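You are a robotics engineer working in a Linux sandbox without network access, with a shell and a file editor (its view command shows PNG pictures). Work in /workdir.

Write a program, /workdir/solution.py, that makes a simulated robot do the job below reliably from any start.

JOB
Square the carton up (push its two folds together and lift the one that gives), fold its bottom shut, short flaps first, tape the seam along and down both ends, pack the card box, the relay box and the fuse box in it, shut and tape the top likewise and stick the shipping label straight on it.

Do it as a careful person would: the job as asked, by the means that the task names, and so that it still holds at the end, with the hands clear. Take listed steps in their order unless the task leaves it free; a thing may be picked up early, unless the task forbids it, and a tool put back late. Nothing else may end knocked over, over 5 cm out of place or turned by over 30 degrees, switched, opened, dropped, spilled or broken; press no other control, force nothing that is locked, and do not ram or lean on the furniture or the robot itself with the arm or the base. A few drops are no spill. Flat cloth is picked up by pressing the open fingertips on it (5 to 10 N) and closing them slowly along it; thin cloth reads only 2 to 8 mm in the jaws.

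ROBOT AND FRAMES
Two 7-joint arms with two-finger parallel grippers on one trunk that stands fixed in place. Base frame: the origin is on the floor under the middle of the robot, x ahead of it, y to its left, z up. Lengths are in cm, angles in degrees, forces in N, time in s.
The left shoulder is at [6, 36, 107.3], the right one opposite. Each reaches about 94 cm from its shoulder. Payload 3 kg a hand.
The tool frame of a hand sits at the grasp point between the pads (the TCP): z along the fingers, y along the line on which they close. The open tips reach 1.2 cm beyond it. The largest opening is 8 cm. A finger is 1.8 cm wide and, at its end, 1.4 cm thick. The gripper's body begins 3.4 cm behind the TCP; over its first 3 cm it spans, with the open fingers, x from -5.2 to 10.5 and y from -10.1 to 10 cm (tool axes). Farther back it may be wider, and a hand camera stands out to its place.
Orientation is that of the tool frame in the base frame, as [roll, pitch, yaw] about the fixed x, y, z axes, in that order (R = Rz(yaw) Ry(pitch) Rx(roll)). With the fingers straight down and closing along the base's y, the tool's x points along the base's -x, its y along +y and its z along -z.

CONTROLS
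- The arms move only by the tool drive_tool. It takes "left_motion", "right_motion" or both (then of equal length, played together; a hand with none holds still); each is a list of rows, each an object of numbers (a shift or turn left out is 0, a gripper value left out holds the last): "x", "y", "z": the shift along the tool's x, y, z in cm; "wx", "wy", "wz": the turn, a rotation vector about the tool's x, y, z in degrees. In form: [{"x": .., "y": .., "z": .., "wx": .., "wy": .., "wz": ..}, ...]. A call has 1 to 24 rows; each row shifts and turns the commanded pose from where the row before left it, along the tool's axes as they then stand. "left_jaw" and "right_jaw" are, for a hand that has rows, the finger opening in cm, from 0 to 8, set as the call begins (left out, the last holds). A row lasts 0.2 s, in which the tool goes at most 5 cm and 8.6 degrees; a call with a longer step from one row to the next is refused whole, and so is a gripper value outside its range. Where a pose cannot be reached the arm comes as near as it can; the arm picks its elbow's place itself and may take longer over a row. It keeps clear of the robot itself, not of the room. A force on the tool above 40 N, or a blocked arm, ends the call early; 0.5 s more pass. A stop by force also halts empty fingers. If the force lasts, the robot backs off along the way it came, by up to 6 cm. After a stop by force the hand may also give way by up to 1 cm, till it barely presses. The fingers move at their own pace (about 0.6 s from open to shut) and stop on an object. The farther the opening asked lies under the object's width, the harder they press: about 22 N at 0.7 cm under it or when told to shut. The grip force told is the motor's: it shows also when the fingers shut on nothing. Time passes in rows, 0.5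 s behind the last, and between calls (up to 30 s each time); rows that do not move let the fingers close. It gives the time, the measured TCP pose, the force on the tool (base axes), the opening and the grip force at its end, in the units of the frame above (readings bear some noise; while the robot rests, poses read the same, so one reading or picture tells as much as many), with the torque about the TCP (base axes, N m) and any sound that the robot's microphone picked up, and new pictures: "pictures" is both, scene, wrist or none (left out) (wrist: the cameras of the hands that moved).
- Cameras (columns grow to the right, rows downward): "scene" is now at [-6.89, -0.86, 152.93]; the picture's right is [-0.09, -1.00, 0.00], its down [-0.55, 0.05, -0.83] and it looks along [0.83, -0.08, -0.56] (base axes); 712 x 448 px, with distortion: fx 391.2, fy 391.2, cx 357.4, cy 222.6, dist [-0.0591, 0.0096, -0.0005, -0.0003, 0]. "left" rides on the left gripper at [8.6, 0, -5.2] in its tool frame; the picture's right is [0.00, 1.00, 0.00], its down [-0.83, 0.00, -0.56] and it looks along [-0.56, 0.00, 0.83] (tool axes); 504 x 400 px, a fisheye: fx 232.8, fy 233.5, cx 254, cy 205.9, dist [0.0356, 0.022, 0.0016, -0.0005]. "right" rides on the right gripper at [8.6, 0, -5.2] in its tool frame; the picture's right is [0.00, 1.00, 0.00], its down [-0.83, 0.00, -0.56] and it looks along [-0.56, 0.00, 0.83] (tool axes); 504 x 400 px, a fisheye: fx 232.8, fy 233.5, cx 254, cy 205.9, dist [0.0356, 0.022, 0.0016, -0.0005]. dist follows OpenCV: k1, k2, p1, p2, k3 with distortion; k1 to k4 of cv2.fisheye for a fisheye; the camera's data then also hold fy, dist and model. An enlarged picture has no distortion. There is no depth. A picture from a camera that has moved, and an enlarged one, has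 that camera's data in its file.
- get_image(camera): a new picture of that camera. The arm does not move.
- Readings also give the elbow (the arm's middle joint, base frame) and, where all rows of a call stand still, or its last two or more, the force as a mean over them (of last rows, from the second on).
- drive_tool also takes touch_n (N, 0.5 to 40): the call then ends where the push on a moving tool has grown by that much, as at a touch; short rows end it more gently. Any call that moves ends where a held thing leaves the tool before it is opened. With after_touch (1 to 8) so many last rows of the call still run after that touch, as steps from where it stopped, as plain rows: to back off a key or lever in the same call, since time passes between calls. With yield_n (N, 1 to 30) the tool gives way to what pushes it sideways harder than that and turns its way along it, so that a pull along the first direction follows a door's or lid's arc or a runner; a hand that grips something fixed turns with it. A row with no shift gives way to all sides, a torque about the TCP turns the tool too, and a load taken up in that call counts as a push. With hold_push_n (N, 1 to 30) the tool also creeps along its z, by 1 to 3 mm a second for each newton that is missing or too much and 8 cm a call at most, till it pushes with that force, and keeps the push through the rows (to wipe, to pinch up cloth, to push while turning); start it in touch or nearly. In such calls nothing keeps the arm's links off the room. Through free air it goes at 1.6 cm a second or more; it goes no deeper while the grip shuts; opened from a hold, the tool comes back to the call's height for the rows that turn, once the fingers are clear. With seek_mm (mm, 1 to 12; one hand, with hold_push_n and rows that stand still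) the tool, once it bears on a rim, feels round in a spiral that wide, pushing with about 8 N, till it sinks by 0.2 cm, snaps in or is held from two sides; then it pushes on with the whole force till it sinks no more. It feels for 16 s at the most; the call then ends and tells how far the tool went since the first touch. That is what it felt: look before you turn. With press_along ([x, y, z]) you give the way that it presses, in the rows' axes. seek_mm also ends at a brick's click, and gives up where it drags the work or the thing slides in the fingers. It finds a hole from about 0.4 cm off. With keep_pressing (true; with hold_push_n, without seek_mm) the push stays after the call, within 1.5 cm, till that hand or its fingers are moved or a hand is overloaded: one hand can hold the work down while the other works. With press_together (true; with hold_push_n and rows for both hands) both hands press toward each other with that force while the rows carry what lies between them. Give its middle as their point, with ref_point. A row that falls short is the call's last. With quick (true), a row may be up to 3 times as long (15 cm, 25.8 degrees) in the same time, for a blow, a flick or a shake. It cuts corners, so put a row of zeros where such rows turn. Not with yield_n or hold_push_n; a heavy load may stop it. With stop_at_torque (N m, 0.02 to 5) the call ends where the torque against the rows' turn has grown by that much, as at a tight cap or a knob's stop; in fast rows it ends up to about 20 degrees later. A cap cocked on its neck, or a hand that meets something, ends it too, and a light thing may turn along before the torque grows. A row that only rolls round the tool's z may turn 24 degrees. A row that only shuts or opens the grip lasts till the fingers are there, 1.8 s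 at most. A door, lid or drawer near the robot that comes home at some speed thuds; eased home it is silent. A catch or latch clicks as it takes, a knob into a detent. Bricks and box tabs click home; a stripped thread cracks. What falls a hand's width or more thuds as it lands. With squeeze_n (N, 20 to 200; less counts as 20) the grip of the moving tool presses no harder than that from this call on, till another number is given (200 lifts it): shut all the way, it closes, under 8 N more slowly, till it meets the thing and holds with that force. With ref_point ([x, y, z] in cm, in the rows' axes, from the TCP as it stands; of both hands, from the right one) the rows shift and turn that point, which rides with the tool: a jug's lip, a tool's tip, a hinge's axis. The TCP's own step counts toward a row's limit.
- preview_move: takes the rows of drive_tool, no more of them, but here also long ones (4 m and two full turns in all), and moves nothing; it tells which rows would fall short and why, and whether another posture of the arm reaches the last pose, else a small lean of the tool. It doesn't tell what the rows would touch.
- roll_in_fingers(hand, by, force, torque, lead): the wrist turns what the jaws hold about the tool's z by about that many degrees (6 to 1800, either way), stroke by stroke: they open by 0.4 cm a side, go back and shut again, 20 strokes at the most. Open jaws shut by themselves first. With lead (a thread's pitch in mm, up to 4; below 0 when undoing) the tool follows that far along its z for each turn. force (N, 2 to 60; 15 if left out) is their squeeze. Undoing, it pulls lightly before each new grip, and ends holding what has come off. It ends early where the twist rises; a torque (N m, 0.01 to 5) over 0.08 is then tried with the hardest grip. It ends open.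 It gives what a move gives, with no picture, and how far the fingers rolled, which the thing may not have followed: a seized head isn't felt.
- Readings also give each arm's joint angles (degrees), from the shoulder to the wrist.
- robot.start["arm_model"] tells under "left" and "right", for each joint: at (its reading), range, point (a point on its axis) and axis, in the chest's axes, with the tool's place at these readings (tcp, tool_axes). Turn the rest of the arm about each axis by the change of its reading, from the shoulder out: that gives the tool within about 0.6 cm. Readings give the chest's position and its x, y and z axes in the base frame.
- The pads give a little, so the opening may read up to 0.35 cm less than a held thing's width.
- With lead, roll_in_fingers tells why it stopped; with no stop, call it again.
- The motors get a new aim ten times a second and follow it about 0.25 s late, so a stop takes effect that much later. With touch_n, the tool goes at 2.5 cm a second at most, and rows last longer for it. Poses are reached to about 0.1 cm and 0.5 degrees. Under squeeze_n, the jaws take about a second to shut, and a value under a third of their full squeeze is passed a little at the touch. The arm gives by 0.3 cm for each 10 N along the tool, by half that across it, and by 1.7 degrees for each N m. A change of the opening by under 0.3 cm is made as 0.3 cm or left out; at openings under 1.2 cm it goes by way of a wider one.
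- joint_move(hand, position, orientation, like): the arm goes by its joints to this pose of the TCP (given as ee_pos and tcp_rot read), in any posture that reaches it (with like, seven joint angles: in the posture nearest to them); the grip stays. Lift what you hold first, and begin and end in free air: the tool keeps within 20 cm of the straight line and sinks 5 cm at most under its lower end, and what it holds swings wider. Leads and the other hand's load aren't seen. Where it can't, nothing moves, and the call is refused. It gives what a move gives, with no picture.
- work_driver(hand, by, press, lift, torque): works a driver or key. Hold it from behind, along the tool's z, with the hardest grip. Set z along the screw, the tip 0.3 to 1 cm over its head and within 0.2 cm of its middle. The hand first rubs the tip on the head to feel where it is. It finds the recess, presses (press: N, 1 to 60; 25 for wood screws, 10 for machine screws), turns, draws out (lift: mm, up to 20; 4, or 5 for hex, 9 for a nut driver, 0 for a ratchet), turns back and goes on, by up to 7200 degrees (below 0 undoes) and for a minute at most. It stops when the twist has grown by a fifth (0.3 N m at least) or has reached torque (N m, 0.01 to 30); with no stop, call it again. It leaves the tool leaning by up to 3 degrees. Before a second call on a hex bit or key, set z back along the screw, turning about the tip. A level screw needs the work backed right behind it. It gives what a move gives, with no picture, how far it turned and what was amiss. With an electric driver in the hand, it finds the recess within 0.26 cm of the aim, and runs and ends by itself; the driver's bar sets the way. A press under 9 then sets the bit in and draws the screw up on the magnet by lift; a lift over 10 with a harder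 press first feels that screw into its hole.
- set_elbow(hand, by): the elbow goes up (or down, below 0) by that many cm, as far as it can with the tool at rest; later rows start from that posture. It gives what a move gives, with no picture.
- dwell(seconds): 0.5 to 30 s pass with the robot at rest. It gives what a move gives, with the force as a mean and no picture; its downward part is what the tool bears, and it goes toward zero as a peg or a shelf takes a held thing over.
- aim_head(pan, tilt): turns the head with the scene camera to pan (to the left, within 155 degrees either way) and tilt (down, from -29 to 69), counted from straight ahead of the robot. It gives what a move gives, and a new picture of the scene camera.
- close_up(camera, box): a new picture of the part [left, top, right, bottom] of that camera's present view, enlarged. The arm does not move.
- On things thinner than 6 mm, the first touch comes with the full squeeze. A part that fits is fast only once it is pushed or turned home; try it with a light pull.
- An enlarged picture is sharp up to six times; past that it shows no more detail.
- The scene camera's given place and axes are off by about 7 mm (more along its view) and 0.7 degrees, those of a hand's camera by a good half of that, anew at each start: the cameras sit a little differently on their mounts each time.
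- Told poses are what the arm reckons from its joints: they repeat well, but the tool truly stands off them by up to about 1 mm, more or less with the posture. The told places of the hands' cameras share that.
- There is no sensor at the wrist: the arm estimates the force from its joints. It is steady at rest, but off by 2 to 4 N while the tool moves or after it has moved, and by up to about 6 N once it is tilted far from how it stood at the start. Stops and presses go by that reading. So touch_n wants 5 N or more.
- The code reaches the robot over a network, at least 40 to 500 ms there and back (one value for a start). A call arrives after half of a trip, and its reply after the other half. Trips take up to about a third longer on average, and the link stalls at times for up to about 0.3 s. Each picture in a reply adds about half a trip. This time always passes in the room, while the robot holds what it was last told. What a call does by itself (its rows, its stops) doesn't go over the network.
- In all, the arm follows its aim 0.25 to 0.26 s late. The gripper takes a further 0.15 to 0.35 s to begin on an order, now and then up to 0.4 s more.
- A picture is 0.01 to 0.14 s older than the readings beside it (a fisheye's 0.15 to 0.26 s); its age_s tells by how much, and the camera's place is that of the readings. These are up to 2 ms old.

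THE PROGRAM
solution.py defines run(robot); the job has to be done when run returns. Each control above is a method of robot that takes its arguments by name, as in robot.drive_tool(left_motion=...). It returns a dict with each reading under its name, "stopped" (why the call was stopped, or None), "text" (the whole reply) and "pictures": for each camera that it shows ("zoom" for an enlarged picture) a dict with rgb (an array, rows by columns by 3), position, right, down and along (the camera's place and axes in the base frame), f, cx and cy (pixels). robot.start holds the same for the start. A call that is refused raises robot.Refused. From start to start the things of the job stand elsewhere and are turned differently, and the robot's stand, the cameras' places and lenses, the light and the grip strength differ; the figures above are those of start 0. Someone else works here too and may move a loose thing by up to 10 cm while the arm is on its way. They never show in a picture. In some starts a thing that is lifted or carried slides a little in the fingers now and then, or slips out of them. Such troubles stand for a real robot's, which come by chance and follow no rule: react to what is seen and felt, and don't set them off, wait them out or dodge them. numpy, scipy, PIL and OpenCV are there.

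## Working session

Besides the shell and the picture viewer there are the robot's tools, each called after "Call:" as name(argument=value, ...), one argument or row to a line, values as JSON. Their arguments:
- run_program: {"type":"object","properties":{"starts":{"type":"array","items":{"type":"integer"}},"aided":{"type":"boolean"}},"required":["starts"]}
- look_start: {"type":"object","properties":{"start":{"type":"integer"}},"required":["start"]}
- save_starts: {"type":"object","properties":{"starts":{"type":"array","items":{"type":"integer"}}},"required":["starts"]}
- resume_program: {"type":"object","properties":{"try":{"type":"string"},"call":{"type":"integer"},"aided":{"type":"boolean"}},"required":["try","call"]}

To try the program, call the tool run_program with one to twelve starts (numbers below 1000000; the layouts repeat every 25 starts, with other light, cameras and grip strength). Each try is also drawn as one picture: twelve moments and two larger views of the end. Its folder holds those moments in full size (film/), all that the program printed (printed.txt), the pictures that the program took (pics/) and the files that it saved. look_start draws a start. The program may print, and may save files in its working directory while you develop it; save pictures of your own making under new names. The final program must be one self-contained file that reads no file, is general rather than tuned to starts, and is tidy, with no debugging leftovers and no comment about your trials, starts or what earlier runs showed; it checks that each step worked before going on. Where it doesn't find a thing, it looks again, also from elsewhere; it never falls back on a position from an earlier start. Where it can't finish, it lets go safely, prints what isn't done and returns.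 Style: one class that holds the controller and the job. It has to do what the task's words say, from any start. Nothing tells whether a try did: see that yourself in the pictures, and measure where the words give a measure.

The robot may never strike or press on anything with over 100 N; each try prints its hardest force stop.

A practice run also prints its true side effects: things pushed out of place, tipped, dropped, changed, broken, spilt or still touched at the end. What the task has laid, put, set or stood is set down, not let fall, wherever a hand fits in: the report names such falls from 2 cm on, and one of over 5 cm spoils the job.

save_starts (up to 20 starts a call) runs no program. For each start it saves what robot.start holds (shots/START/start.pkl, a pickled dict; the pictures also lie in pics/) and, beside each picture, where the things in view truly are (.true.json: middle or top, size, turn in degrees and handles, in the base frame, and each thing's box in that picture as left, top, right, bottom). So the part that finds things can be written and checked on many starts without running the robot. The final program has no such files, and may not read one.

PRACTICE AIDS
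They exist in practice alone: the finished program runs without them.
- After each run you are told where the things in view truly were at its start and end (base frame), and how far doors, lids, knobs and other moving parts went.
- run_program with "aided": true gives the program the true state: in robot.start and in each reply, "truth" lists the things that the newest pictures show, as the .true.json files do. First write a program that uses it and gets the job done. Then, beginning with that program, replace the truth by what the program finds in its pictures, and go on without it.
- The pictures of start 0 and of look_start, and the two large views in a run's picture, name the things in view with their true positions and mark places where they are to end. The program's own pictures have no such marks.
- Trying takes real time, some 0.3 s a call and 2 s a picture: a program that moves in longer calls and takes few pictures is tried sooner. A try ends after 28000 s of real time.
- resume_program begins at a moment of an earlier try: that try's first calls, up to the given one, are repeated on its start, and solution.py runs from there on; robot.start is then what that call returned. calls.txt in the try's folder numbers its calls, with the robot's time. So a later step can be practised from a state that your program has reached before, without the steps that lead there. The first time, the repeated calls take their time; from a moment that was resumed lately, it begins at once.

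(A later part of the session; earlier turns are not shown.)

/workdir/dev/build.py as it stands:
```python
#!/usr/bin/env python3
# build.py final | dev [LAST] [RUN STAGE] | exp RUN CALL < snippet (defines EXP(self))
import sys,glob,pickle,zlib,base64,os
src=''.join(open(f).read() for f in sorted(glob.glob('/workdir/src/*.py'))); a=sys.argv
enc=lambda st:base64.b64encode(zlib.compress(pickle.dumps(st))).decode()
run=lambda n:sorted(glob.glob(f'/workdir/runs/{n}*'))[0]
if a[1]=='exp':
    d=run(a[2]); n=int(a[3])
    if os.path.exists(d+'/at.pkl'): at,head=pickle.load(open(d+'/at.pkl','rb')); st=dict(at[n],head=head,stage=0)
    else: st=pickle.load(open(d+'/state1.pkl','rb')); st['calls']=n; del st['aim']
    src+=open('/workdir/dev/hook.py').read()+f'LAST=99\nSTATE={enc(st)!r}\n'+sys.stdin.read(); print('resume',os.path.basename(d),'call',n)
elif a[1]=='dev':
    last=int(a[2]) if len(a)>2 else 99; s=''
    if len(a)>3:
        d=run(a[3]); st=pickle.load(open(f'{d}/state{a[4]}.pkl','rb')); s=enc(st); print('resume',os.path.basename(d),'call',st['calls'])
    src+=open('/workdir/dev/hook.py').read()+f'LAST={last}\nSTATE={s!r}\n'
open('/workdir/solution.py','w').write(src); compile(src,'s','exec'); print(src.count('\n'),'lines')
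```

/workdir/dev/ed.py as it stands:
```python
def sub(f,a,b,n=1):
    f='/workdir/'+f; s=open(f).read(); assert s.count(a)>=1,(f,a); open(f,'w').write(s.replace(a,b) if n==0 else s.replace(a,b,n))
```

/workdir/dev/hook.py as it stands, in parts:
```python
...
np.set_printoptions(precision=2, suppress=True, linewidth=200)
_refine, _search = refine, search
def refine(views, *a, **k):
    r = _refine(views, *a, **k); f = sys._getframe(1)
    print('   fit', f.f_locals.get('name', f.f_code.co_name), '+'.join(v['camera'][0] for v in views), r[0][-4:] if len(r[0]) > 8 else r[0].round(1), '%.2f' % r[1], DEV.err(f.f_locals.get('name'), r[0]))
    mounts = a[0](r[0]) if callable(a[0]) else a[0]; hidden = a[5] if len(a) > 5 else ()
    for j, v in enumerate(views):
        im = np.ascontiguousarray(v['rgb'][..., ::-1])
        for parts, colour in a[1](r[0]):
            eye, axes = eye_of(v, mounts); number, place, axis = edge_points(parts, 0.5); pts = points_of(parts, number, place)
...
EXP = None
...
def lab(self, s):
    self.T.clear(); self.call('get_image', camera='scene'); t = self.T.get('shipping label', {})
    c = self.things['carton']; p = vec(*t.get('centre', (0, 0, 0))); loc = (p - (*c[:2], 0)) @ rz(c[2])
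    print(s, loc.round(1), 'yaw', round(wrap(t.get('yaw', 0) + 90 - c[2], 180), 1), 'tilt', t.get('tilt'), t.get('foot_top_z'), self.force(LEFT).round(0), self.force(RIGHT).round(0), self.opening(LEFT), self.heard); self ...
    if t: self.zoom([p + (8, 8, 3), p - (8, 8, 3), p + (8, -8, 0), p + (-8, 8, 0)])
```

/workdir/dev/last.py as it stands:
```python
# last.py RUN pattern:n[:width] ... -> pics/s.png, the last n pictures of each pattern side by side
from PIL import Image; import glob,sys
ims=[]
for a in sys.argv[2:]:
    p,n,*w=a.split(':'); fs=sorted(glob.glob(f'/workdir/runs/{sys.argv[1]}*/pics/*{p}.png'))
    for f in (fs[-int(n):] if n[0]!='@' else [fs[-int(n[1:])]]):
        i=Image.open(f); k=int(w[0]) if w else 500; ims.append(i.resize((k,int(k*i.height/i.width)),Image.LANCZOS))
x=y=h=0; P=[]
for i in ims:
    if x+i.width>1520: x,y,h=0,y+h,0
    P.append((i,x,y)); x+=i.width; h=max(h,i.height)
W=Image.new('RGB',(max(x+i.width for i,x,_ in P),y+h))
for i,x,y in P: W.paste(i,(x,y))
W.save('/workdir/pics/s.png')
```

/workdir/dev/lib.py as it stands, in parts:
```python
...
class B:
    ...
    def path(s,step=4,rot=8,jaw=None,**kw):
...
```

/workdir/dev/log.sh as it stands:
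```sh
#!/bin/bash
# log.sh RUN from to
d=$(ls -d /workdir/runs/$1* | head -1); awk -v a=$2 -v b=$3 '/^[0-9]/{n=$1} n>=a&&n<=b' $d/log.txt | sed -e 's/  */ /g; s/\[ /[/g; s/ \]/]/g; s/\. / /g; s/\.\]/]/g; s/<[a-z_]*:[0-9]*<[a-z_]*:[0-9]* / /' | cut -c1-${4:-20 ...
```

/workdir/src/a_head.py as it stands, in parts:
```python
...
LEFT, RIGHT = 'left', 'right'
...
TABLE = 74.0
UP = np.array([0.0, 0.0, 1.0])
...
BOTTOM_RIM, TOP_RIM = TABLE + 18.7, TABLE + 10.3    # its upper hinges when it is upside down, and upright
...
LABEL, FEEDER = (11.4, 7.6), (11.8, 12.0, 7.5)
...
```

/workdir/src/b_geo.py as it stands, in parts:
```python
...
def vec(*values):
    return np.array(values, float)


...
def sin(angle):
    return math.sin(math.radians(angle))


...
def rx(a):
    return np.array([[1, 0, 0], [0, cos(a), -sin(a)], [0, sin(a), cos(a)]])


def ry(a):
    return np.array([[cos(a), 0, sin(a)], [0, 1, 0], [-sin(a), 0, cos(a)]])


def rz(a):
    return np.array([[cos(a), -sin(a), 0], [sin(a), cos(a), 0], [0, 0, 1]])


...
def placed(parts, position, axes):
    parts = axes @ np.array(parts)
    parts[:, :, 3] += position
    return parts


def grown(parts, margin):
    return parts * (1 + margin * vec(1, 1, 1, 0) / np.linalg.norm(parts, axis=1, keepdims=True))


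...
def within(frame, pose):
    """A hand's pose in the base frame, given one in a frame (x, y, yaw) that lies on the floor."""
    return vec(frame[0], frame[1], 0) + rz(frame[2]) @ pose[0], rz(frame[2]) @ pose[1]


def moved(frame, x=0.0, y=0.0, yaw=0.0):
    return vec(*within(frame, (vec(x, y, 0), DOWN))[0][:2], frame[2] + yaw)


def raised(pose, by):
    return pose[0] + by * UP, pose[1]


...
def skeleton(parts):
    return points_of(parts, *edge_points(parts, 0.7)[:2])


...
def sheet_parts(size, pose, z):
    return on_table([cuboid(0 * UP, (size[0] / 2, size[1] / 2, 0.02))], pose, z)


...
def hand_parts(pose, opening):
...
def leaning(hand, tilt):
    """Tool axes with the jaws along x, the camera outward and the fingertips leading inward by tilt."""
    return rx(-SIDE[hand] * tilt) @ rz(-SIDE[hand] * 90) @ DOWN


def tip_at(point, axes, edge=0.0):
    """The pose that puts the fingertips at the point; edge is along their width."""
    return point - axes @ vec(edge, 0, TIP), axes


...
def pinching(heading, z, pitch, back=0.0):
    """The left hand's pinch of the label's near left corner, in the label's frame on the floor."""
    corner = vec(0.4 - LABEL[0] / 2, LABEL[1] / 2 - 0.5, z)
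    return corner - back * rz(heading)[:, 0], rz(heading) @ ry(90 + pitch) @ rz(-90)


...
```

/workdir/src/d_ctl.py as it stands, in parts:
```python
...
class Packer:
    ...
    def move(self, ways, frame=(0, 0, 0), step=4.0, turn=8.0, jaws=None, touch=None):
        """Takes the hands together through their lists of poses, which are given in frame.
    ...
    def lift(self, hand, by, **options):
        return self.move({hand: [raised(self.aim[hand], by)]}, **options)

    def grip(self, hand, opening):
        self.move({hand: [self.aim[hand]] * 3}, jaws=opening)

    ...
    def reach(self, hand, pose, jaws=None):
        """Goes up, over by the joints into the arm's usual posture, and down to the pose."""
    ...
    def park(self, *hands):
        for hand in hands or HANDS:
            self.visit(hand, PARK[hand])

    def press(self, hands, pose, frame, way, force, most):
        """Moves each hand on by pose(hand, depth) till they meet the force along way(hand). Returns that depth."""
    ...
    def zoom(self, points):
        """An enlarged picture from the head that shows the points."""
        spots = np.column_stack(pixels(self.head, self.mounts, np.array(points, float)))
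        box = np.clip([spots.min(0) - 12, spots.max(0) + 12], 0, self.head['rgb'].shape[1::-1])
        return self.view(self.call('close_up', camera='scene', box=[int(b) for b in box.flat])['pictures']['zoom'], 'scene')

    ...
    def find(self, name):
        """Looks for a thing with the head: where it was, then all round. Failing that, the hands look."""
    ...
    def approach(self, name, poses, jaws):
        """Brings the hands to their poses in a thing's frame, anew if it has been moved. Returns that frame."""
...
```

Call:
resume_program(
  try="071_start0",
  call=469,
  aided=true,
)

```text
start 0: the program ran to its end; ended at 959 s after 33 calls; force stops 1, the hardest at 40 N; side effects: sp label is still touched; picture: runs/075_start0/film.png
truly, at the start (base frame, cm): card box middle [64.8, 27.5, 75.8], turned 29.0 degrees; carton inside top [72.0, -17.6, 82.8], turned -99.0 degrees; relay box middle [69.8, 1.3, 75.4], turned -180.0 degrees; fuse box middle [68.4, 10.9, 75.6], turned 76.0 degrees; shipping label middle [84.0, 4.9, 81.5], turned -79.0 degrees; carton back bottom flap middle [64.4, -33.5, 75.2], turned to 0.0 degrees (shut 90.0, open 0.0); carton front bottom flap middle [67.1, -16.8, 74.2], turned to 0.0 degrees (shut 90.0, open 0.0); carton right bottom flap middle [64.2, -37.0, 74.5], turned to -0.0 degrees (shut 90.0, open 0.0); carton left bottom flap middle [68.1, -13.3, 74.9], turned to 0.0 degrees (shut 90.0, open 0.0); carton back wall middle [73.6, -35.0, 75.2], turned to 178.0 degrees (shut 90.0, open 0.0); carton left wall middle [77.0, -14.8, 74.9], turned to 2.0 degrees (shut 90.0, open 0.0); label feeder middle [86.5, 5.4, 77.7], turned -79.0 degrees
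truly, at the end (base frame, cm): carton middle [68.7, -10.4, 79.2], turned -3.0 degrees; carton inside top [68.2, -19.1, 74.8], turned -3.0 degrees; shipping label middle [68.8, -14.9, 84.5], turned -93.0 degrees; carton front top flap middle [68.5, -14.7, 84.3], turned to 90.2 degrees (shut 90.0, open 0.0); carton back top flap middle [68.1, -23.4, 84.3], turned to 90.1 degrees (shut 90.0, open 0.0); carton right wall middle [80.5, -19.7, 79.2], turned to 89.6 degrees (shut 90.0, open 0.0); carton front bottom flap middle [68.5, -14.7, 74.2], turned to 90.0 degrees (shut 90.0, open 0.0); carton left top flap middle [60.4, -18.7, 83.9], turned to 90.0 degrees (shut 90.0, open 0.0); carton back wall middle [67.9, -27.8, 79.2], turned to 90.4 degrees (shut 90.0, open 0.0); carton left wall middle [56.1, -18.5, 79.2], turned to 89.6 degrees (shut 90.0, open 0.0); label feeder middle [86.5, 5.4, 77.7], turned -79.0 degrees; leaflet middle [110.2, -23.4, 87.3], turned -84.0 degrees
truly, parts that move: carton back bottom flap turns from 90 (shut) to 0 (open) degrees: 0 at the start, 0 to 0 on the way, 0 at the end; carton front bottom flap turns from 90 (shut) to 0 (open) degrees: 0 at the start, 0 to 90 on the way, 90 at the end; carton right bottom flap turns from 90 (shut) to 0 (open) degrees: -0 at the start, -0 to -0 on the way, -0 at the end; carton left bottom flap turns from 90 (shut) to 0 (open) degrees: 0 at the start, 0 to 0 on the way, 0 at the end; carton back wall turns from 90 (shut) to 0 (open) degrees: 178 at the start, 90.4 to 178 on the way, 90.4 at the end; carton left wall turns from 90 (shut) to 0 (open) degrees: 2 at the start, 2 to 89.6 on the way, 89.6 at the end; carton front top flap turns from 90 (shut) to 0 (open) degrees: 90.3 at the start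, 90.2 to 90.3 on the way, 90.2 at the end; carton left top flap turns from 90 (shut) to 0 (open) degrees: 90 at the start, 89.9 to 90 on the way, 90 at the end
   fit label s [83.9  4.7 10.4] 1.00 err [-0.1 -0.2 -0.6]
   fit label l [83.9  4.8 10.4] 1.00 err [-0.1 -0.1 -0.6]
   fit label_error s [ 67.6 -16.   -9.6   7.    8.1] 1.00 
[-0.61  0.02 -1.96]
hover [-0.   4.1 85.8] yaw -1.4 tilt 10 [84.4, 87.2] [1. 0. 1.] [0. 1. 0.] 0.03 
   fit label_error s [ 68.2 -16.1  -7.8   7.6   7.8] 1.00 
[-0.02 -0.05 -0.18]
hover [ 0.6  4.  85.8] yaw -0.4 tilt 11 [84.4, 87.2] [ 1. -1. -0.] [-0.  1.  0.] 0.03 
  #501 stick_label:1275 stopped in row 12 (right hand): the force on the tool passed its limit at 40 N (the readings are from after th
FAILED stick the label on RuntimeError('stopped in row 12 (right hand): the force on the tool passed its limit at 40 N (the readings are from after the stop); the commanded pose is now the measured one') [('work', 1365), ('stick_label', 1275), ('move', 572)]
bw=90 fb=90 lw=90 rw=90 ft=90 lt=90 bt=90
```

```bash
cd /workdir && dev/log.sh 075 470 510 170; python3 dev/last.py 075 zoom:4:370 scene:1:700
```

```text
471 j reach:600 l [74.8 10.8 100] F[1 -0 -0] M[-0.29, 0.28, 0.22] w6.01 q[3 27 20 104 92 19 -26]
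472 d reach:609 l [74.8 10.7 90] F[-0 -1 1] M[-0.13, 0.32, 0.26] w2.51 q[2 38 20 100 107 20 -46]
475 d take_label:1228<stick_label:1256 l [75.6 10 82] F[2 -1 1] M[-0.04, 0.35, 0.02] w2.51 q[4 48 18 93 113 21 -55]
476 d take_label:1229<stick_label:1256 l [78.1 7.1 82] F[-1 -1 -1] M[-0.3, 0.19, 0.31] w2.51 q[8 53 17 84 108 18 -48]
477 d grip:584 l [78.1 6.9 82.7] F[-4 -0 11] M[-0.42, -0.06, -0.09] w0.37 q[8 53 18 85 109 19 -50]
478 d take_label:1232<stick_label:1256 l [76.9 8.6 93.9] F[2 -2 -1] M[-0.19, 0.21, 0.05] w0.03 q[2 38 20 96 112 23 -50]
479 d stick_label:1258 l [63.5 -12.1 94.5] F[1 0 -0] M[-0.31, 0.25, 0.16] w0.03 q[15 37 27 98 114 21 -54]
480 d stick_label:1260 l [63.4 -12.1 87] F[1 0 1] M[-0.07, 0.2, 0.19] w0.03 q[16 45 26 95 120 23 -64]
484 d lift:581<stick_label:1265 l [63.4 -12.2 90.4] F[1 -1 -2] M[-0.24, 0.27, 0.06] w0.03 q[15 41 27 97 118 22 -60]
485 d stick_label:1260 l [64 -12.4 87] F[1 -1 -0] M[-0.24, 0.2, 0.15] w0.03 q[17 46 25 94 123 22 -65]
489 j reach:600<stick_label:1269 r [72.1 -18.7 100] F[1 1 1] M[-0.42, 0.33, 0.14] w4.99 q[-1 24 12 100 24 51 -86]
490 d reach:609<stick_label:1269 r [72.1 -18.8 91] F[0 2 1] M[-0.48, 0.08, 0.13] w0.00 q[-1 32 14 102 25 42 -91]
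491 d press:627<stick_label:1270 r [72.2 -18.7 86.8] F[0 0 2] M[-0.24, 0.09, 0.23] w0.00 q[-1 36 14 102 26 38 -93]
492 d press:627<stick_label:1270 r [72.1 -18.8 86.5] F[1 2 2] M[-0.36, 0.28, 0.14] w0.00 q[-2 37 14 102 26 38 -93]
493 d press:627<stick_label:1270 r [72.2 -18.8 86.2] F[2 2 2] M[-0.49, 0.41, 0.45] w0.00 q[-2 37 14 102 26 38 -93]
494 d press:627<stick_label:1270 r [72.1 -18.8 86] F[-0 3 4] M[-0.41, 0.1, 0.2] w0.00 q[-2 37 14 102 26 38 -93]
495 d press:627<stick_label:1270 r [72.1 -18.8 86] F[-2 3 8] M[-0.46, 0.13, 0.18] w0.00 q[-2 37 14 102 26 38 -93]
496 d press:627<stick_label:1270 r [72.1 -18.8 86] F[-4 1 10] M[-0.49, 0.14, 0.19] w0.00 q[-2 37 14 101 26 38 -93]
497 d stick_label:1271 l [63.9 -12.4 87.2] F[2 0 -2] M[-0.51, 0.32, 0.0] w1.33 q[17 46 25 94 123 22 -65]
498 d stick_label:1272 l [62.2 -8.7 87.3] F[-0 -1 -0] M[-0.17, 0.16, 0.31] w1.33 q[14 40 25 103 126 26 -68]
499 d reach:598 l [62.2 -8.8 100] F[3 1 -3] M[-0.52, 0.31, -0.23] w1.33 q[10 27 31 106 113 20 -49]
500 j reach:600 l [42.1 52 110] F[2 0 -2] M[-0.13, 0.14, 0.1] w1.33 q[-25 -28 1 143 1 66 -25]
501 d stick_label:1275 r [72.7 -14 86] F[0 1 6] M[-0.24, 0.21, 0.26] w0.00 q[3 40 14 98 24 37 -88]
 > stopped in row 12 (right hand): the force on the tool passed its limit at 40 N (the readings are from after the stop); the commanded pose is now the measured one
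```

View /workdir/pics/s.png

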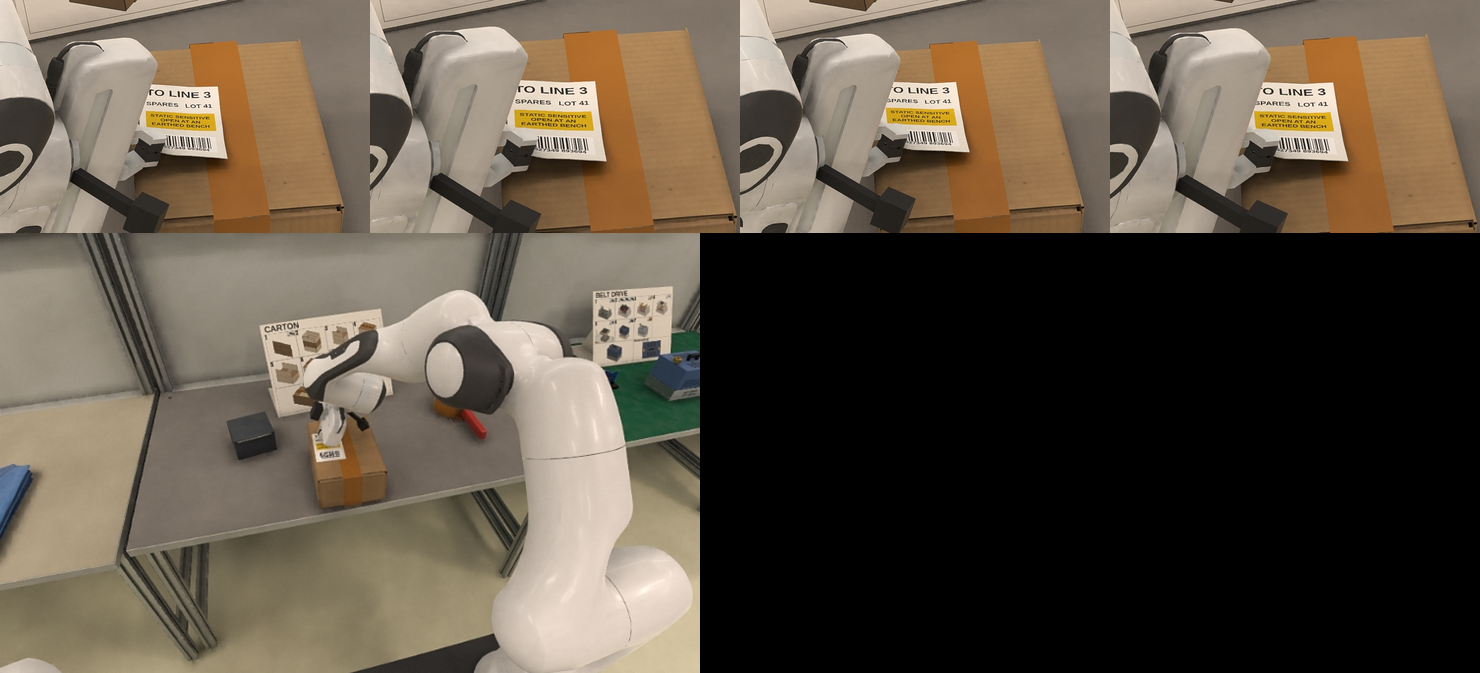

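```bash
cd /workdir && cat > src/j_label.py <<'E'

    # ------------------------------------------------------------ labelling

    def take_label(self, heading):
        """Pinches the corner that juts out of the feeder."""
        def pinch(z, pitch=32, back=0.0):
            return pinching(heading, TABLE + FEEDER[2] + 0.5 + z, pitch, back)

        label = self.approach('label', {LEFT: pinch(8, back=5)}, 2.5)
        self.move({LEFT: [pinch(0, back=4)]}, label, step=2)
        if not self.move({LEFT: [pinch(0)]}, label, step=1, touch=10):
            raise RuntimeError('something is in the way of the label')
        self.grip(LEFT, 0)
        self.move({LEFT: [pinch(3, 28, 0.3), pinch(12, 24, 2)]}, label, step=1)

    def label_error(self, spot, slope):
        """How far the label is off the spot (x, y, yaw), when it slopes down to the carton's top by so much."""
        def shapes(trial):
            axes = rz(trial[2]) @ ry(trial[3]) @ rx(trial[4])
            middle = vec(*trial[:2], TOP_RIM + 0.2 + 7.5 * sin(slope))
            return [(placed(sheet_parts(LABEL, vec(0, 0, 0), 0), middle, axes), 'white')]

        guess, hand = (*spot, slope, slope), hand_parts(self.pose(LEFT), 0)
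        view = self.zoom(skeleton(grown(shapes(guess)[0][0], 3)))
        pose, share = refine([view], self.mounts, shapes, guess, (3, 3, 15, 4, 4), (2.5, 1, 0.4), grown(hand, 0.4))
        if share < 0.5:
            raise RuntimeError('the label is not on the carton')
        return vec(*((pose[:3] - spot) @ rz(spot[2]))[:2], pose[2] - spot[2])

    def stick_label(self):
        """Lays the label straight on the left flap, tacks it with the right hand, lets go and presses it all over."""
        def pinch(z, back=0.0):
            return pinching(heading, top + z, 24, back)

        def dab(x, y, z, tilt=0):
            return tip_at(vec(x, y, top + z), leaning(RIGHT, tilt), 0.9 * (tilt > 0))

        self.find('label')
        top, heading = TOP_RIM + 0.2, max(-60, -72 - self.things['label'][2])
        self.take_label(heading)
        frame = spot = moved(self.things['carton'], 0, 4.2)
        self.move({LEFT: [pinch(10)]}, frame, step=2.5)
        for tries_left in (3, 2, 1, 0):
            self.move({LEFT: [pinch(6), pinch(2.5)]}, frame, step=1)
            error = self.label_error(spot, 10)
            print(error); lab(self, 'hover')
            if (abs(error) < (0.8, 0.3, 1.2)).all() or not tries_left:
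                break
            self.lift(LEFT, 3.5, step=1)
            frame = moved(frame, *-error)
        self.reach(RIGHT, within(spot, dab(4.2, -2.5, 5, 25)), 0)
        self.press([RIGHT], lambda _, depth: dab(4.2, -2.5, 0.8 - depth, 25), spot, lambda _: -UP, 8, 2)
        self.move({LEFT: [pinch(2.8)] * 3}, frame, jaws=1.3)
        self.move({LEFT: [pinch(2.8, 4)]}, frame, step=0.6)
        self.park(LEFT)
        self.lift(RIGHT, 3)
        for x, y in itertools.product((1.6, -1.6), (-2.7, 0, 2.7)):
            self.move({RIGHT: [raised(self.aim[RIGHT], 1.2), within(spot, dab(x, y, 1))]}, step=2, jaws=5)
            self.move({RIGHT: [dab(x, y, -1)]}, spot, step=0.25, touch=12)
        self.find('carton')
        print(self.label_error(moved(self.things['carton'], 0, 4.2), 0)); lab(self, 'end')
        if (abs(self.label_error(moved(self.things['carton'], 0, 4.2), 0)) > (3, 1, 5)).any():
            raise RuntimeError('the label is not straight')
E
python3 dev/build.py dev 14 071 13
```

```text
resume 071_start0 call 469
1397 lines
```

Call:
resume_program(
  try="071_start0",
  call=469,
  aided=true,
)

```text
start 0: the program ran to its end; ended at 986 s after 50 calls; force stops 0; side effects: none; picture: runs/076_start0/film.png
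truly, at the start (base frame, cm): card box middle [64.8, 27.5, 75.8], turned 29.0 degrees; carton inside top [72.0, -17.6, 82.8], turned -99.0 degrees; relay box middle [69.8, 1.3, 75.4], turned -180.0 degrees; fuse box middle [68.4, 10.9, 75.6], turned 76.0 degrees; shipping label middle [84.0, 4.9, 81.5], turned -79.0 degrees; carton back bottom flap middle [64.4, -33.5, 75.2], turned to 0.0 degrees (shut 90.0, open 0.0); carton front bottom flap middle [67.1, -16.8, 74.2], turned to 0.0 degrees (shut 90.0, open 0.0); carton right bottom flap middle [64.2, -37.0, 74.5], turned to -0.0 degrees (shut 90.0, open 0.0); carton left bottom flap middle [68.1, -13.3, 74.9], turned to 0.0 degrees (shut 90.0, open 0.0); carton back wall middle [73.6, -35.0, 75.2], turned to 178.0 degrees (shut 90.0, open 0.0); carton left wall middle [77.0, -14.8, 74.9], turned to 2.0 degrees (shut 90.0, open 0.0); label feeder middle [86.5, 5.4, 77.7], turned -79.0 degrees
truly, at the end (base frame, cm): carton middle [68.9, -11.6, 79.2], turned -7.0 degrees; carton inside top [67.8, -20.2, 74.8], turned -7.0 degrees; shipping label middle [68.8, -16.0, 84.5], turned -98.0 degrees
truly, parts that move: carton back bottom flap turns from 90 (shut) to 0 (open) degrees: 0 at the start, 0 to 0 on the way, 0 at the end; carton front bottom flap turns from 90 (shut) to 0 (open) degrees: 0 at the start, 0 to 90 on the way, 90 at the end; carton right bottom flap turns from 90 (shut) to 0 (open) degrees: -0 at the start, -0 to -0 on the way, -0 at the end; carton left bottom flap turns from 90 (shut) to 0 (open) degrees: 0 at the start, 0 to 0 on the way, 0 at the end; carton back wall turns from 90 (shut) to 0 (open) degrees: 178 at the start, 90.4 to 178 on the way, 90.4 at the end; carton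 left wall turns from 90 (shut) to 0 (open) degrees: 2 at the start, 2 to 89.6 on the way, 89.6 at the end; carton front top flap turns from 90 (shut) to 0 (open) degrees: 90.3 at the start, 90.2 to 90.3 on the way, 90.2 at the end; carton left top flap turns from 90 (shut) to 0 (open) degrees: 90 at the start, 89.9 to 90 on the way, 89.9 at the end
   fit label s [83.9  4.7 10.4] 1.00 err [-0.1 -0.2 -0.6]
   fit label l [83.9  4.8 10.4] 1.00 err [-0.1 -0.1 -0.6]
   fit label_error s [ 67.6 -16.   -8.8   7.2   7.7] 1.00 
[-0.69  0.   -1.22]
hover [-0.   4.1 85.8] yaw -1.4 tilt 10 [84.4, 87.2] [1. 0. 1.] [-1.  2. -0.] 0.03 
   fit label_error s [ 68.3 -16.1  -8.    7.2   8. ] 1.00 
[ 0.05  0.01 -0.41]
hover [ 0.7  4.1 85.8] yaw -0.4 tilt 11 [84.4, 87.2] [ 1. -0. -1.] [-0.  2. -0.] 0.03 
  #502 stick_label:1280 stopped in row 9 (right hand): the force on the tool changed by as much as was asked; the commanded pose now l
  #504 stick_label:1280 stopped in row 9 (right hand): the force on the tool changed by as much as was asked; the commanded pose now l
  #506 stick_label:1280 stopped in row 9 (right hand): the force on the tool changed by as much as was asked; the commanded pose now l
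  #508 stick_label:1280 stopped in row 8 (right hand): the force on the tool changed by as much as was asked; the commanded pose now l
  #510 stick_label:1280 stopped in row 8 (right hand): the force on the tool changed by as much as was asked; the commanded pose now l
  #512 stick_label:1280 stopped in row 8 (right hand): the force on the tool changed by as much as was asked; the commanded pose now l
   fit carton s [ 67.7 -20.2  -7.6  90.4  89.9  90.9  89.9  90. ] 0.89 err [-0.2 -0.  -0.6]
   fit label_error s [ 68.6 -16.1  -8.   -0.1   0.2] 1.00 
[ 0.4   0.05 -0.43]
end [ 0.6  4.3 84.5] yaw -0.4 tilt 0 [84.5, 84.5] [ 1.  2. -1.] [ 2.  2. -1.] 1.33 
   fit label_error s [ 68.6 -16.1  -8.   -0.1   0.2] 1.00 
== 13 stick the label on: call 519 t 984 real 102
```

```bash
cd /workdir
cat > /tmp/e.py <<'E'
import sys; sys.path.insert(0,'/workdir/dev')
from ed import sub
sub('src/j_label.py',"            print(error); lab(self, 'hover')\n",'')
sub('src/j_label.py',"        print(self.label_error(moved(self.things['carton'], 0, 4.2), 0)); lab(self, 'end')\n",'')
sub('dev/hook.py',"_refine, _search = refine, search\n","""_refine, _search = refine, search
say = print; OUT = None
def print(*a, **k):
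    global OUT
    OUT = OUT or open('dev.txt', 'w'); say(*a, file=OUT, flush=True)
    if EXP is not None or LOUD or str(a[0]).startswith(('FAILED', 'Not done', 'RETRY')): say(*a)
LOUD = False
""")
E
python3 /tmp/e.py; python3 dev/build.py dev
```

```text
1401 lines
```

Call:
run_program(
  starts=[1,2,3,5],
  aided=true,
)

```text
start 1: the program ran to its end; ended at 935 s after 507 calls; force stops 0; side effects: none; picture: runs/077_start1/film.png
truly, at the start (base frame, cm): card box middle [71.0, -4.4, 75.8], turned -173.0 degrees; carton inside top [69.3, -23.5, 82.8], turned -90.0 degrees; relay box middle [79.2, 15.0, 75.4], turned -67.0 degrees; fuse box middle [68.6, 14.2, 75.6], turned 149.0 degrees; shipping label middle [86.8, 1.0, 81.5], turned -90.0 degrees; carton front bottom flap middle [64.4, -23.5, 74.2], turned to 0.0 degrees (shut 90.0, open 0.0); carton left bottom flap middle [64.8, -20.0, 74.9], turned to 0.0 degrees (shut 90.0, open 0.0); carton back bottom flap middle [64.4, -40.5, 75.2], turned to 0.0 degrees (shut 90.0, open 0.0); carton right bottom flap middle [64.8, -44.0, 74.5], turned to -0.0 degrees (shut 90.0, open 0.0); carton left wall middle [73.8, -20.0, 74.9], turned to 2.0 degrees (shut 90.0, open 0.0); carton back wall middle [73.8, -40.5, 75.2], turned to 178.0 degrees (shut 90.0, open 0.0)
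truly, at the end (base frame, cm): carton middle [69.1, -11.6, 79.2], turned -8.0 degrees; shipping label middle [68.7, -15.9, 84.5], turned -98.0 degrees
truly, parts that move: carton front bottom flap turns from 90 (shut) to 0 (open) degrees: 0 at the start, 0 to 90.3 on the way, 90 at the end; carton left bottom flap turns from 90 (shut) to 0 (open) degrees: 0 at the start, 0 to 165.1 on the way, 89.7 at the end; carton back bottom flap turns from 90 (shut) to 0 (open) degrees: 0 at the start, 0 to 90.2 on the way, 90 at the end; carton right bottom flap turns from 90 (shut) to 0 (open) degrees: -0 at the start, -0 to 167.3 on the way, 89.7 at the end; carton left wall turns from 90 (shut) to 0 (open) degrees: 2 at the start, 2 to 134.5 on the way, 90.9 at the end; carton back wall turns from 90 (shut) to 0 (open) degrees: 178 at the start, 45.5 to 178 on the way, 89.1 at the end; carton back top flap turns from 90 (shut) to 0 (open) degrees: 0 at the start, -90.2 to 90.3 on the way, 90 at the end; carton front top flap turns from 90 (shut) to 0 (open) degrees: 0 at the start, -90.1 to 90.3 on the way, 90.2 at the end

start 2: the program ran to its end; ended at 394 s after 244 calls; force stops 0; side effects: sp carton front bottom is still touched; sp gun is still touched; picture: runs/077_start2/film.png
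truly, at the start (base frame, cm): carton middle [75.2, -18.3, 74.2], turned -106.0 degrees; card box middle [67.1, 0.8, 75.8], turned 3.0 degrees; carton inside top [70.9, -17.1, 82.8], turned -106.0 degrees; relay box middle [67.3, 8.5, 75.4], turned -4.0 degrees; fuse box middle [72.5, 20.1, 75.6], turned -163.0 degrees; shipping label middle [86.3, 7.1, 81.5], turned -77.0 degrees; carton back bottom flap middle [61.4, -32.0, 75.2], turned to 0.0 degrees (shut 90.0, open 0.0); carton right bottom flap middle [60.8, -35.5, 74.5], turned to -0.0 degrees (shut 90.0, open 0.0); carton front bottom flap middle [66.2, -15.7, 74.2], turned to 0.0 degrees (shut 90.0, open 0.0); carton left bottom flap middle [67.5, -12.4, 74.9], turned to 0.0 degrees (shut 90.0, open 0.0); carton back wall middle [70.4, -34.6, 75.2], turned to 178.0 degrees (shut 90.0, open 0.0); carton left wall middle [76.2, -15.0, 74.9], turned to 2.0 degrees (shut 90.0, open 0.0); label feeder middle [88.9, 7.7, 77.7], turned -77.0 degrees; carton back top flap middle [79.4, -37.3, 75.2], turned to 0.0 degrees (shut 90.0, open 0.0); carton front top flap middle [84.2, -21.0, 74.2], turned to 0.0 degrees (shut 90.0, open 0.0); carton left top flap middle [84.8, -17.5, 74.9], turned to 0.0 degrees (shut 90.0, open 0.0)
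truly, at the end (base frame, cm): carton middle [68.2, -11.6, 87.6], turned 178.0 degrees; card box middle [62.3, 24.0, 75.8], turned 45.0 degrees; carton inside top [67.9, -20.3, 92.1], turned 178.0 degrees; relay box middle [74.4, 31.5, 75.4], turned -45.0 degrees; fuse box middle [72.5, 20.1, 75.6], turned -163.0 degrees; shipping label middle [86.3, 7.1, 81.5], turned -77.0 degrees; carton front bottom flap middle [68.1, -15.9, 92.7], turned to 90.3 degrees (shut 90.0, open 0.0); red tape gun middle [47.6, -18.5, 105.9], turned -11.0 degrees; carton left bottom flap middle [75.7, -20.5, 92.3], turned to 90.0 degrees (shut 90.0, open 0.0); carton back bottom flap middle [67.6, -24.6, 92.7], turned to 90.1 degrees (shut 90.0, open 0.0); carton left wall middle [80.0, -20.7, 87.6], turned to 89.3 degrees (shut 90.0, open 0.0); carton right bottom flap middle [60.0, -20.1, 92.3], turned to 90.0 degrees (shut 90.0, open 0.0); carton back wall middle [67.5, -29.0, 87.6], turned to 90.7 degrees (shut 90.0, open 0.0); carton front top flap middle [68.2, -12.0, 78.3], turned to 4.5 degrees (shut 90.0, open 0.0); carton right wall middle [55.7, -19.9, 87.6], turned to 89.3 degrees (shut 90.0, open 0.0); carton left top flap middle [80.0, -20.7, 78.6], turned to 0.1 degrees (shut 90.0, open 0.0)
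truly, parts that move: carton back bottom flap turns from 90 (shut) to 0 (open) degrees: 0 at the start, -0.3 to 90.3 on the way, 90.1 at the end; carton right bottom flap turns from 90 (shut) to 0 (open) degrees: -0 at the start, -0 to 171.8 on the way, 90 at the end; carton front bottom flap turns from 90 (shut) to 0 (open) degrees: 0 at the start, -0.5 to 90.3 on the way, 90.3 at the end; carton left bottom flap turns from 90 (shut) to 0 (open) degrees: 0 at the start, -2.5 to 164.3 on the way, 90 at the end; carton back wall turns from 90 (shut) to 0 (open) degrees: 178 at the start, 46.6 to 178 on the way, 90.7 at the end; carton left wall turns from 90 (shut) to 0 (open) degrees: 2 at the start, 2 to 133.4 on the way, 89.3 at the end; carton back top flap turns from 90 (shut) to 0 (open) degrees: 0 at the start, -0.7 to 0.6 on the way, -0.7 at the end; carton front top flap turns from 90 (shut) to 0 (open) degrees: 0 at the start, 0 to 4.9 on the way, 4.5 at the end
FAILED tape the bottom RuntimeError('the right hand fell short') [('tape', 1061), ('lay_tape', 1108), ('roll', 1073), ('move', 570)]

start 3: the program ran to its end; ended at 279 s after 148 calls; force stops 2, the hardest at 40 N; side effects: none; picture: runs/077_start3/film.png
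truly, at the start (base frame, cm): carton middle [73.8, -18.5, 74.2], turned -90.0 degrees; card box middle [68.3, 0.0, 75.8], turned 4.0 degrees; carton inside top [69.3, -18.5, 82.8], turned -90.0 degrees; relay box middle [67.3, 8.5, 75.4], turned -4.0 degrees; fuse box middle [59.5, 19.2, 75.6], turned 5.0 degrees; shipping label middle [86.8, 6.0, 81.5], turned -90.0 degrees; carton back bottom flap middle [64.4, -35.5, 75.2], turned to 0.0 degrees (shut 90.0, open 0.0); carton front bottom flap middle [64.4, -18.5, 74.2], turned to 0.0 degrees (shut 90.0, open 0.0); carton left bottom flap middle [64.8, -15.0, 74.9], turned to 0.0 degrees (shut 90.0, open 0.0); carton back wall middle [73.8, -35.5, 75.2], turned to 178.0 degrees (shut 90.0, open 0.0); carton right bottom flap middle [64.8, -39.0, 74.5], turned to -0.0 degrees (shut 90.0, open 0.0); carton left wall middle [73.8, -15.0, 74.9], turned to 2.0 degrees (shut 90.0, open 0.0); carton back top flap middle [83.2, -35.5, 75.2], turned to 0.0 degrees (shut 90.0, open 0.0); carton front top flap middle [83.2, -18.5, 74.2], turned to 0.0 degrees (shut 90.0, open 0.0); carton left top flap middle [82.8, -15.0, 74.9], turned to 0.0 degrees (shut 90.0, open 0.0)
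truly, at the end (base frame, cm): carton middle [64.0, -16.7, 74.2], turned -92.0 degrees; card box middle [72.7, 16.3, 75.8], turned -1.0 degrees; relay box middle [75.8, 7.3, 75.4], turned 0.0 degrees; fuse box middle [59.5, 19.2, 75.6], turned 5.0 degrees; shipping label middle [86.8, 6.0, 81.5], turned -90.0 degrees; carton right wall middle [63.6, -28.7, 82.9], turned to 91.0 degrees (shut 90.0, open 0.0); carton left wall middle [64.3, -4.3, 82.9], turned to 91.0 degrees (shut 90.0, open 0.0); carton back wall middle [64.0, -16.4, 91.5], turned to 89.0 degrees (shut 90.0, open 0.0); carton right top flap middle [72.6, -29.0, 82.9], turned to -0.0 degrees (shut 90.0, open 0.0); carton right bottom flap middle [54.6, -28.4, 82.9], turned to -0.0 degrees (shut 90.0, open 0.0); carton left bottom flap middle [55.3, -4.1, 82.9], turned to 0.0 degrees (shut 90.0, open 0.0); carton left top flap middle [73.3, -4.6, 82.9], turned to 0.0 degrees (shut 90.0, open 0.0); carton back bottom flap middle [54.6, -16.1, 91.5], turned to 0.0 degrees (shut 90.0, open 0.0); carton back top flap middle [73.3, -16.6, 91.5], turned to 0.0 degrees (shut 90.0, open 0.0); carton front top flap middle [73.3, -16.9, 74.2], turned to 0.1 degrees (shut 90.0, open 0.0); carton front bottom flap middle [54.6, -16.4, 74.2], turned to 0.1 degrees (shut 90.0, open 0.0)
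truly, parts that move: carton back bottom flap turns from 90 (shut) to 0 (open) degrees: 0 at the start, 0 to 0 on the way, 0 at the end; carton front bottom flap turns from 90 (shut) to 0 (open) degrees: 0 at the start, 0 to 0.1 on the way, 0.1 at the end; carton left bottom flap turns from 90 (shut) to 0 (open) degrees: 0 at the start, 0 to 0 on the way, 0 at the end; carton back wall turns from 90 (shut) to 0 (open) degrees: 178 at the start, 45.8 to 178 on the way, 89 at the end; carton right bottom flap turns from 90 (shut) to 0 (open) degrees: -0 at the start, -0 to -0 on the way, -0 at the end; carton left wall turns from 90 (shut) to 0 (open) degrees: 2 at the start, 2 to 134.2 on the way, 91 at the end; carton back top flap turns from 90 (shut) to 0 (open) degrees: 0 at the start, 0 to 0 on the way, 0 at the end; carton front top flap turns from 90 (shut) to 0 (open) degrees: 0 at the start, 0 to 0.1 on the way, 0.1 at the end
FAILED stand it upside down RuntimeError('the hands do not get beside the carton') [('work', 1373), ('stand_up', 982), ('hands_beside', 975)]

start 5: the program ran to its end; ended at 604 s after 311 calls; force stops 0; side effects: none; picture: runs/077_start5/film.png
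truly, at the start (base frame, cm): card box middle [66.8, 21.0, 75.8], turned -10.0 degrees; carton inside top [68.2, -12.3, 82.8], turned -107.0 degrees; relay box middle [70.1, 12.0, 75.4], turned 1.0 degrees; fuse box middle [92.4, 18.1, 75.6], turned -4.0 degrees; shipping label middle [89.2, 6.0, 81.5], turned -98.0 degrees; carton back wall middle [67.5, -29.9, 75.2], turned to 178.0 degrees (shut 90.0, open 0.0); carton back bottom flap middle [58.5, -27.2, 75.2], turned to 0.0 degrees (shut 90.0, open 0.0); carton right bottom flap middle [57.9, -30.6, 74.5], turned to -0.0 degrees (shut 90.0, open 0.0); carton back top flap middle [76.5, -32.6, 75.2], turned to 0.0 degrees (shut 90.0, open 0.0); carton front bottom flap middle [63.4, -10.9, 74.2], turned to 0.0 degrees (shut 90.0, open 0.0); carton left wall middle [73.4, -10.3, 74.9], turned to 2.0 degrees (shut 90.0, open 0.0); carton left bottom flap middle [64.8, -7.7, 74.9], turned to 0.0 degrees (shut 90.0, open 0.0); carton front top flap middle [81.4, -16.4, 74.2], turned to 0.0 degrees (shut 90.0, open 0.0); carton left top flap middle [82.0, -12.9, 74.9], turned to 0.0 degrees (shut 90.0, open 0.0); red tape gun middle [76.7, -56.0, 76.9], turned 9.0 degrees
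truly, at the end (base frame, cm): carton middle [68.5, -11.4, 79.2], turned -8.0 degrees; card box middle [58.3, -19.0, 76.5], turned -96.0 degrees; carton inside top [67.3, -20.0, 74.8], turned -8.0 degrees; relay box middle [66.5, -20.0, 75.8], turned -98.0 degrees; fuse box middle [92.4, 18.1, 75.6], turned -4.0 degrees; shipping label middle [89.2, 6.0, 81.5], turned -98.0 degrees; carton left top flap middle [55.5, -18.3, 88.2], turned to -0.0 degrees (shut 90.0, open 0.0); carton front top flap middle [69.0, -8.3, 87.4], turned to -45.0 degrees (shut 90.0, open 0.0); carton back top flap middle [66.2, -31.7, 87.4], turned to -45.0 degrees (shut 90.0, open 0.0); carton right top flap middle [79.6, -21.7, 88.2], turned to 0.0 degrees (shut 90.0, open 0.0); carton back wall middle [66.6, -28.6, 79.2], turned to 91.9 degrees (shut 90.0, open 0.0); carton left wall middle [55.5, -18.3, 79.2], turned to 88.1 degrees (shut 90.0, open 0.0); carton right wall middle [79.6, -21.7, 79.2], turned to 88.1 degrees (shut 90.0, open 0.0); carton front bottom flap middle [67.9, -15.6, 74.2], turned to 90.2 degrees (shut 90.0, open 0.0); carton back bottom flap middle [67.2, -24.4, 74.2], turned to 90.1 degrees (shut 90.0, open 0.0); carton left bottom flap middle [59.8, -18.8, 74.6], turned to 89.9 degrees (shut 90.0, open 0.0)
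truly, parts that move: carton back wall turns from 90 (shut) to 0 (open) degrees: 178 at the start, 45.9 to 178 on the way, 91.9 at the end; carton back bottom flap turns from 90 (shut) to 0 (open) degrees: 0 at the start, 0 to 90.3 on the way, 90.1 at the end; carton right bottom flap turns from 90 (shut) to 0 (open) degrees: -0 at the start, -0 to 164.5 on the way, 89.9 at the end; carton back top flap turns from 90 (shut) to 0 (open) degrees: 0 at the start, -90.4 to 0.9 on the way, -45 at the end; carton front bottom flap turns from 90 (shut) to 0 (open) degrees: 0 at the start, 0 to 90.3 on the way, 90.2 at the end; carton left wall turns from 90 (shut) to 0 (open) degrees: 2 at the start, 2 to 134.1 on the way, 88.1 at the end; carton left bottom flap turns from 90 (shut) to 0 (open) degrees: 0 at the start, 0 to 168.4 on the way, 89.9 at the end; carton front top flap turns from 90 (shut) to 0 (open) degrees: 0 at the start, -90.4 to 3.5 on the way, -45 at the end
FAILED pack the boxes RuntimeError('there is no way to move the fuse box') [('pack_boxes', 1183), ('pack', 1158), ('shift', 869), ('plan_shift', 830)]
```

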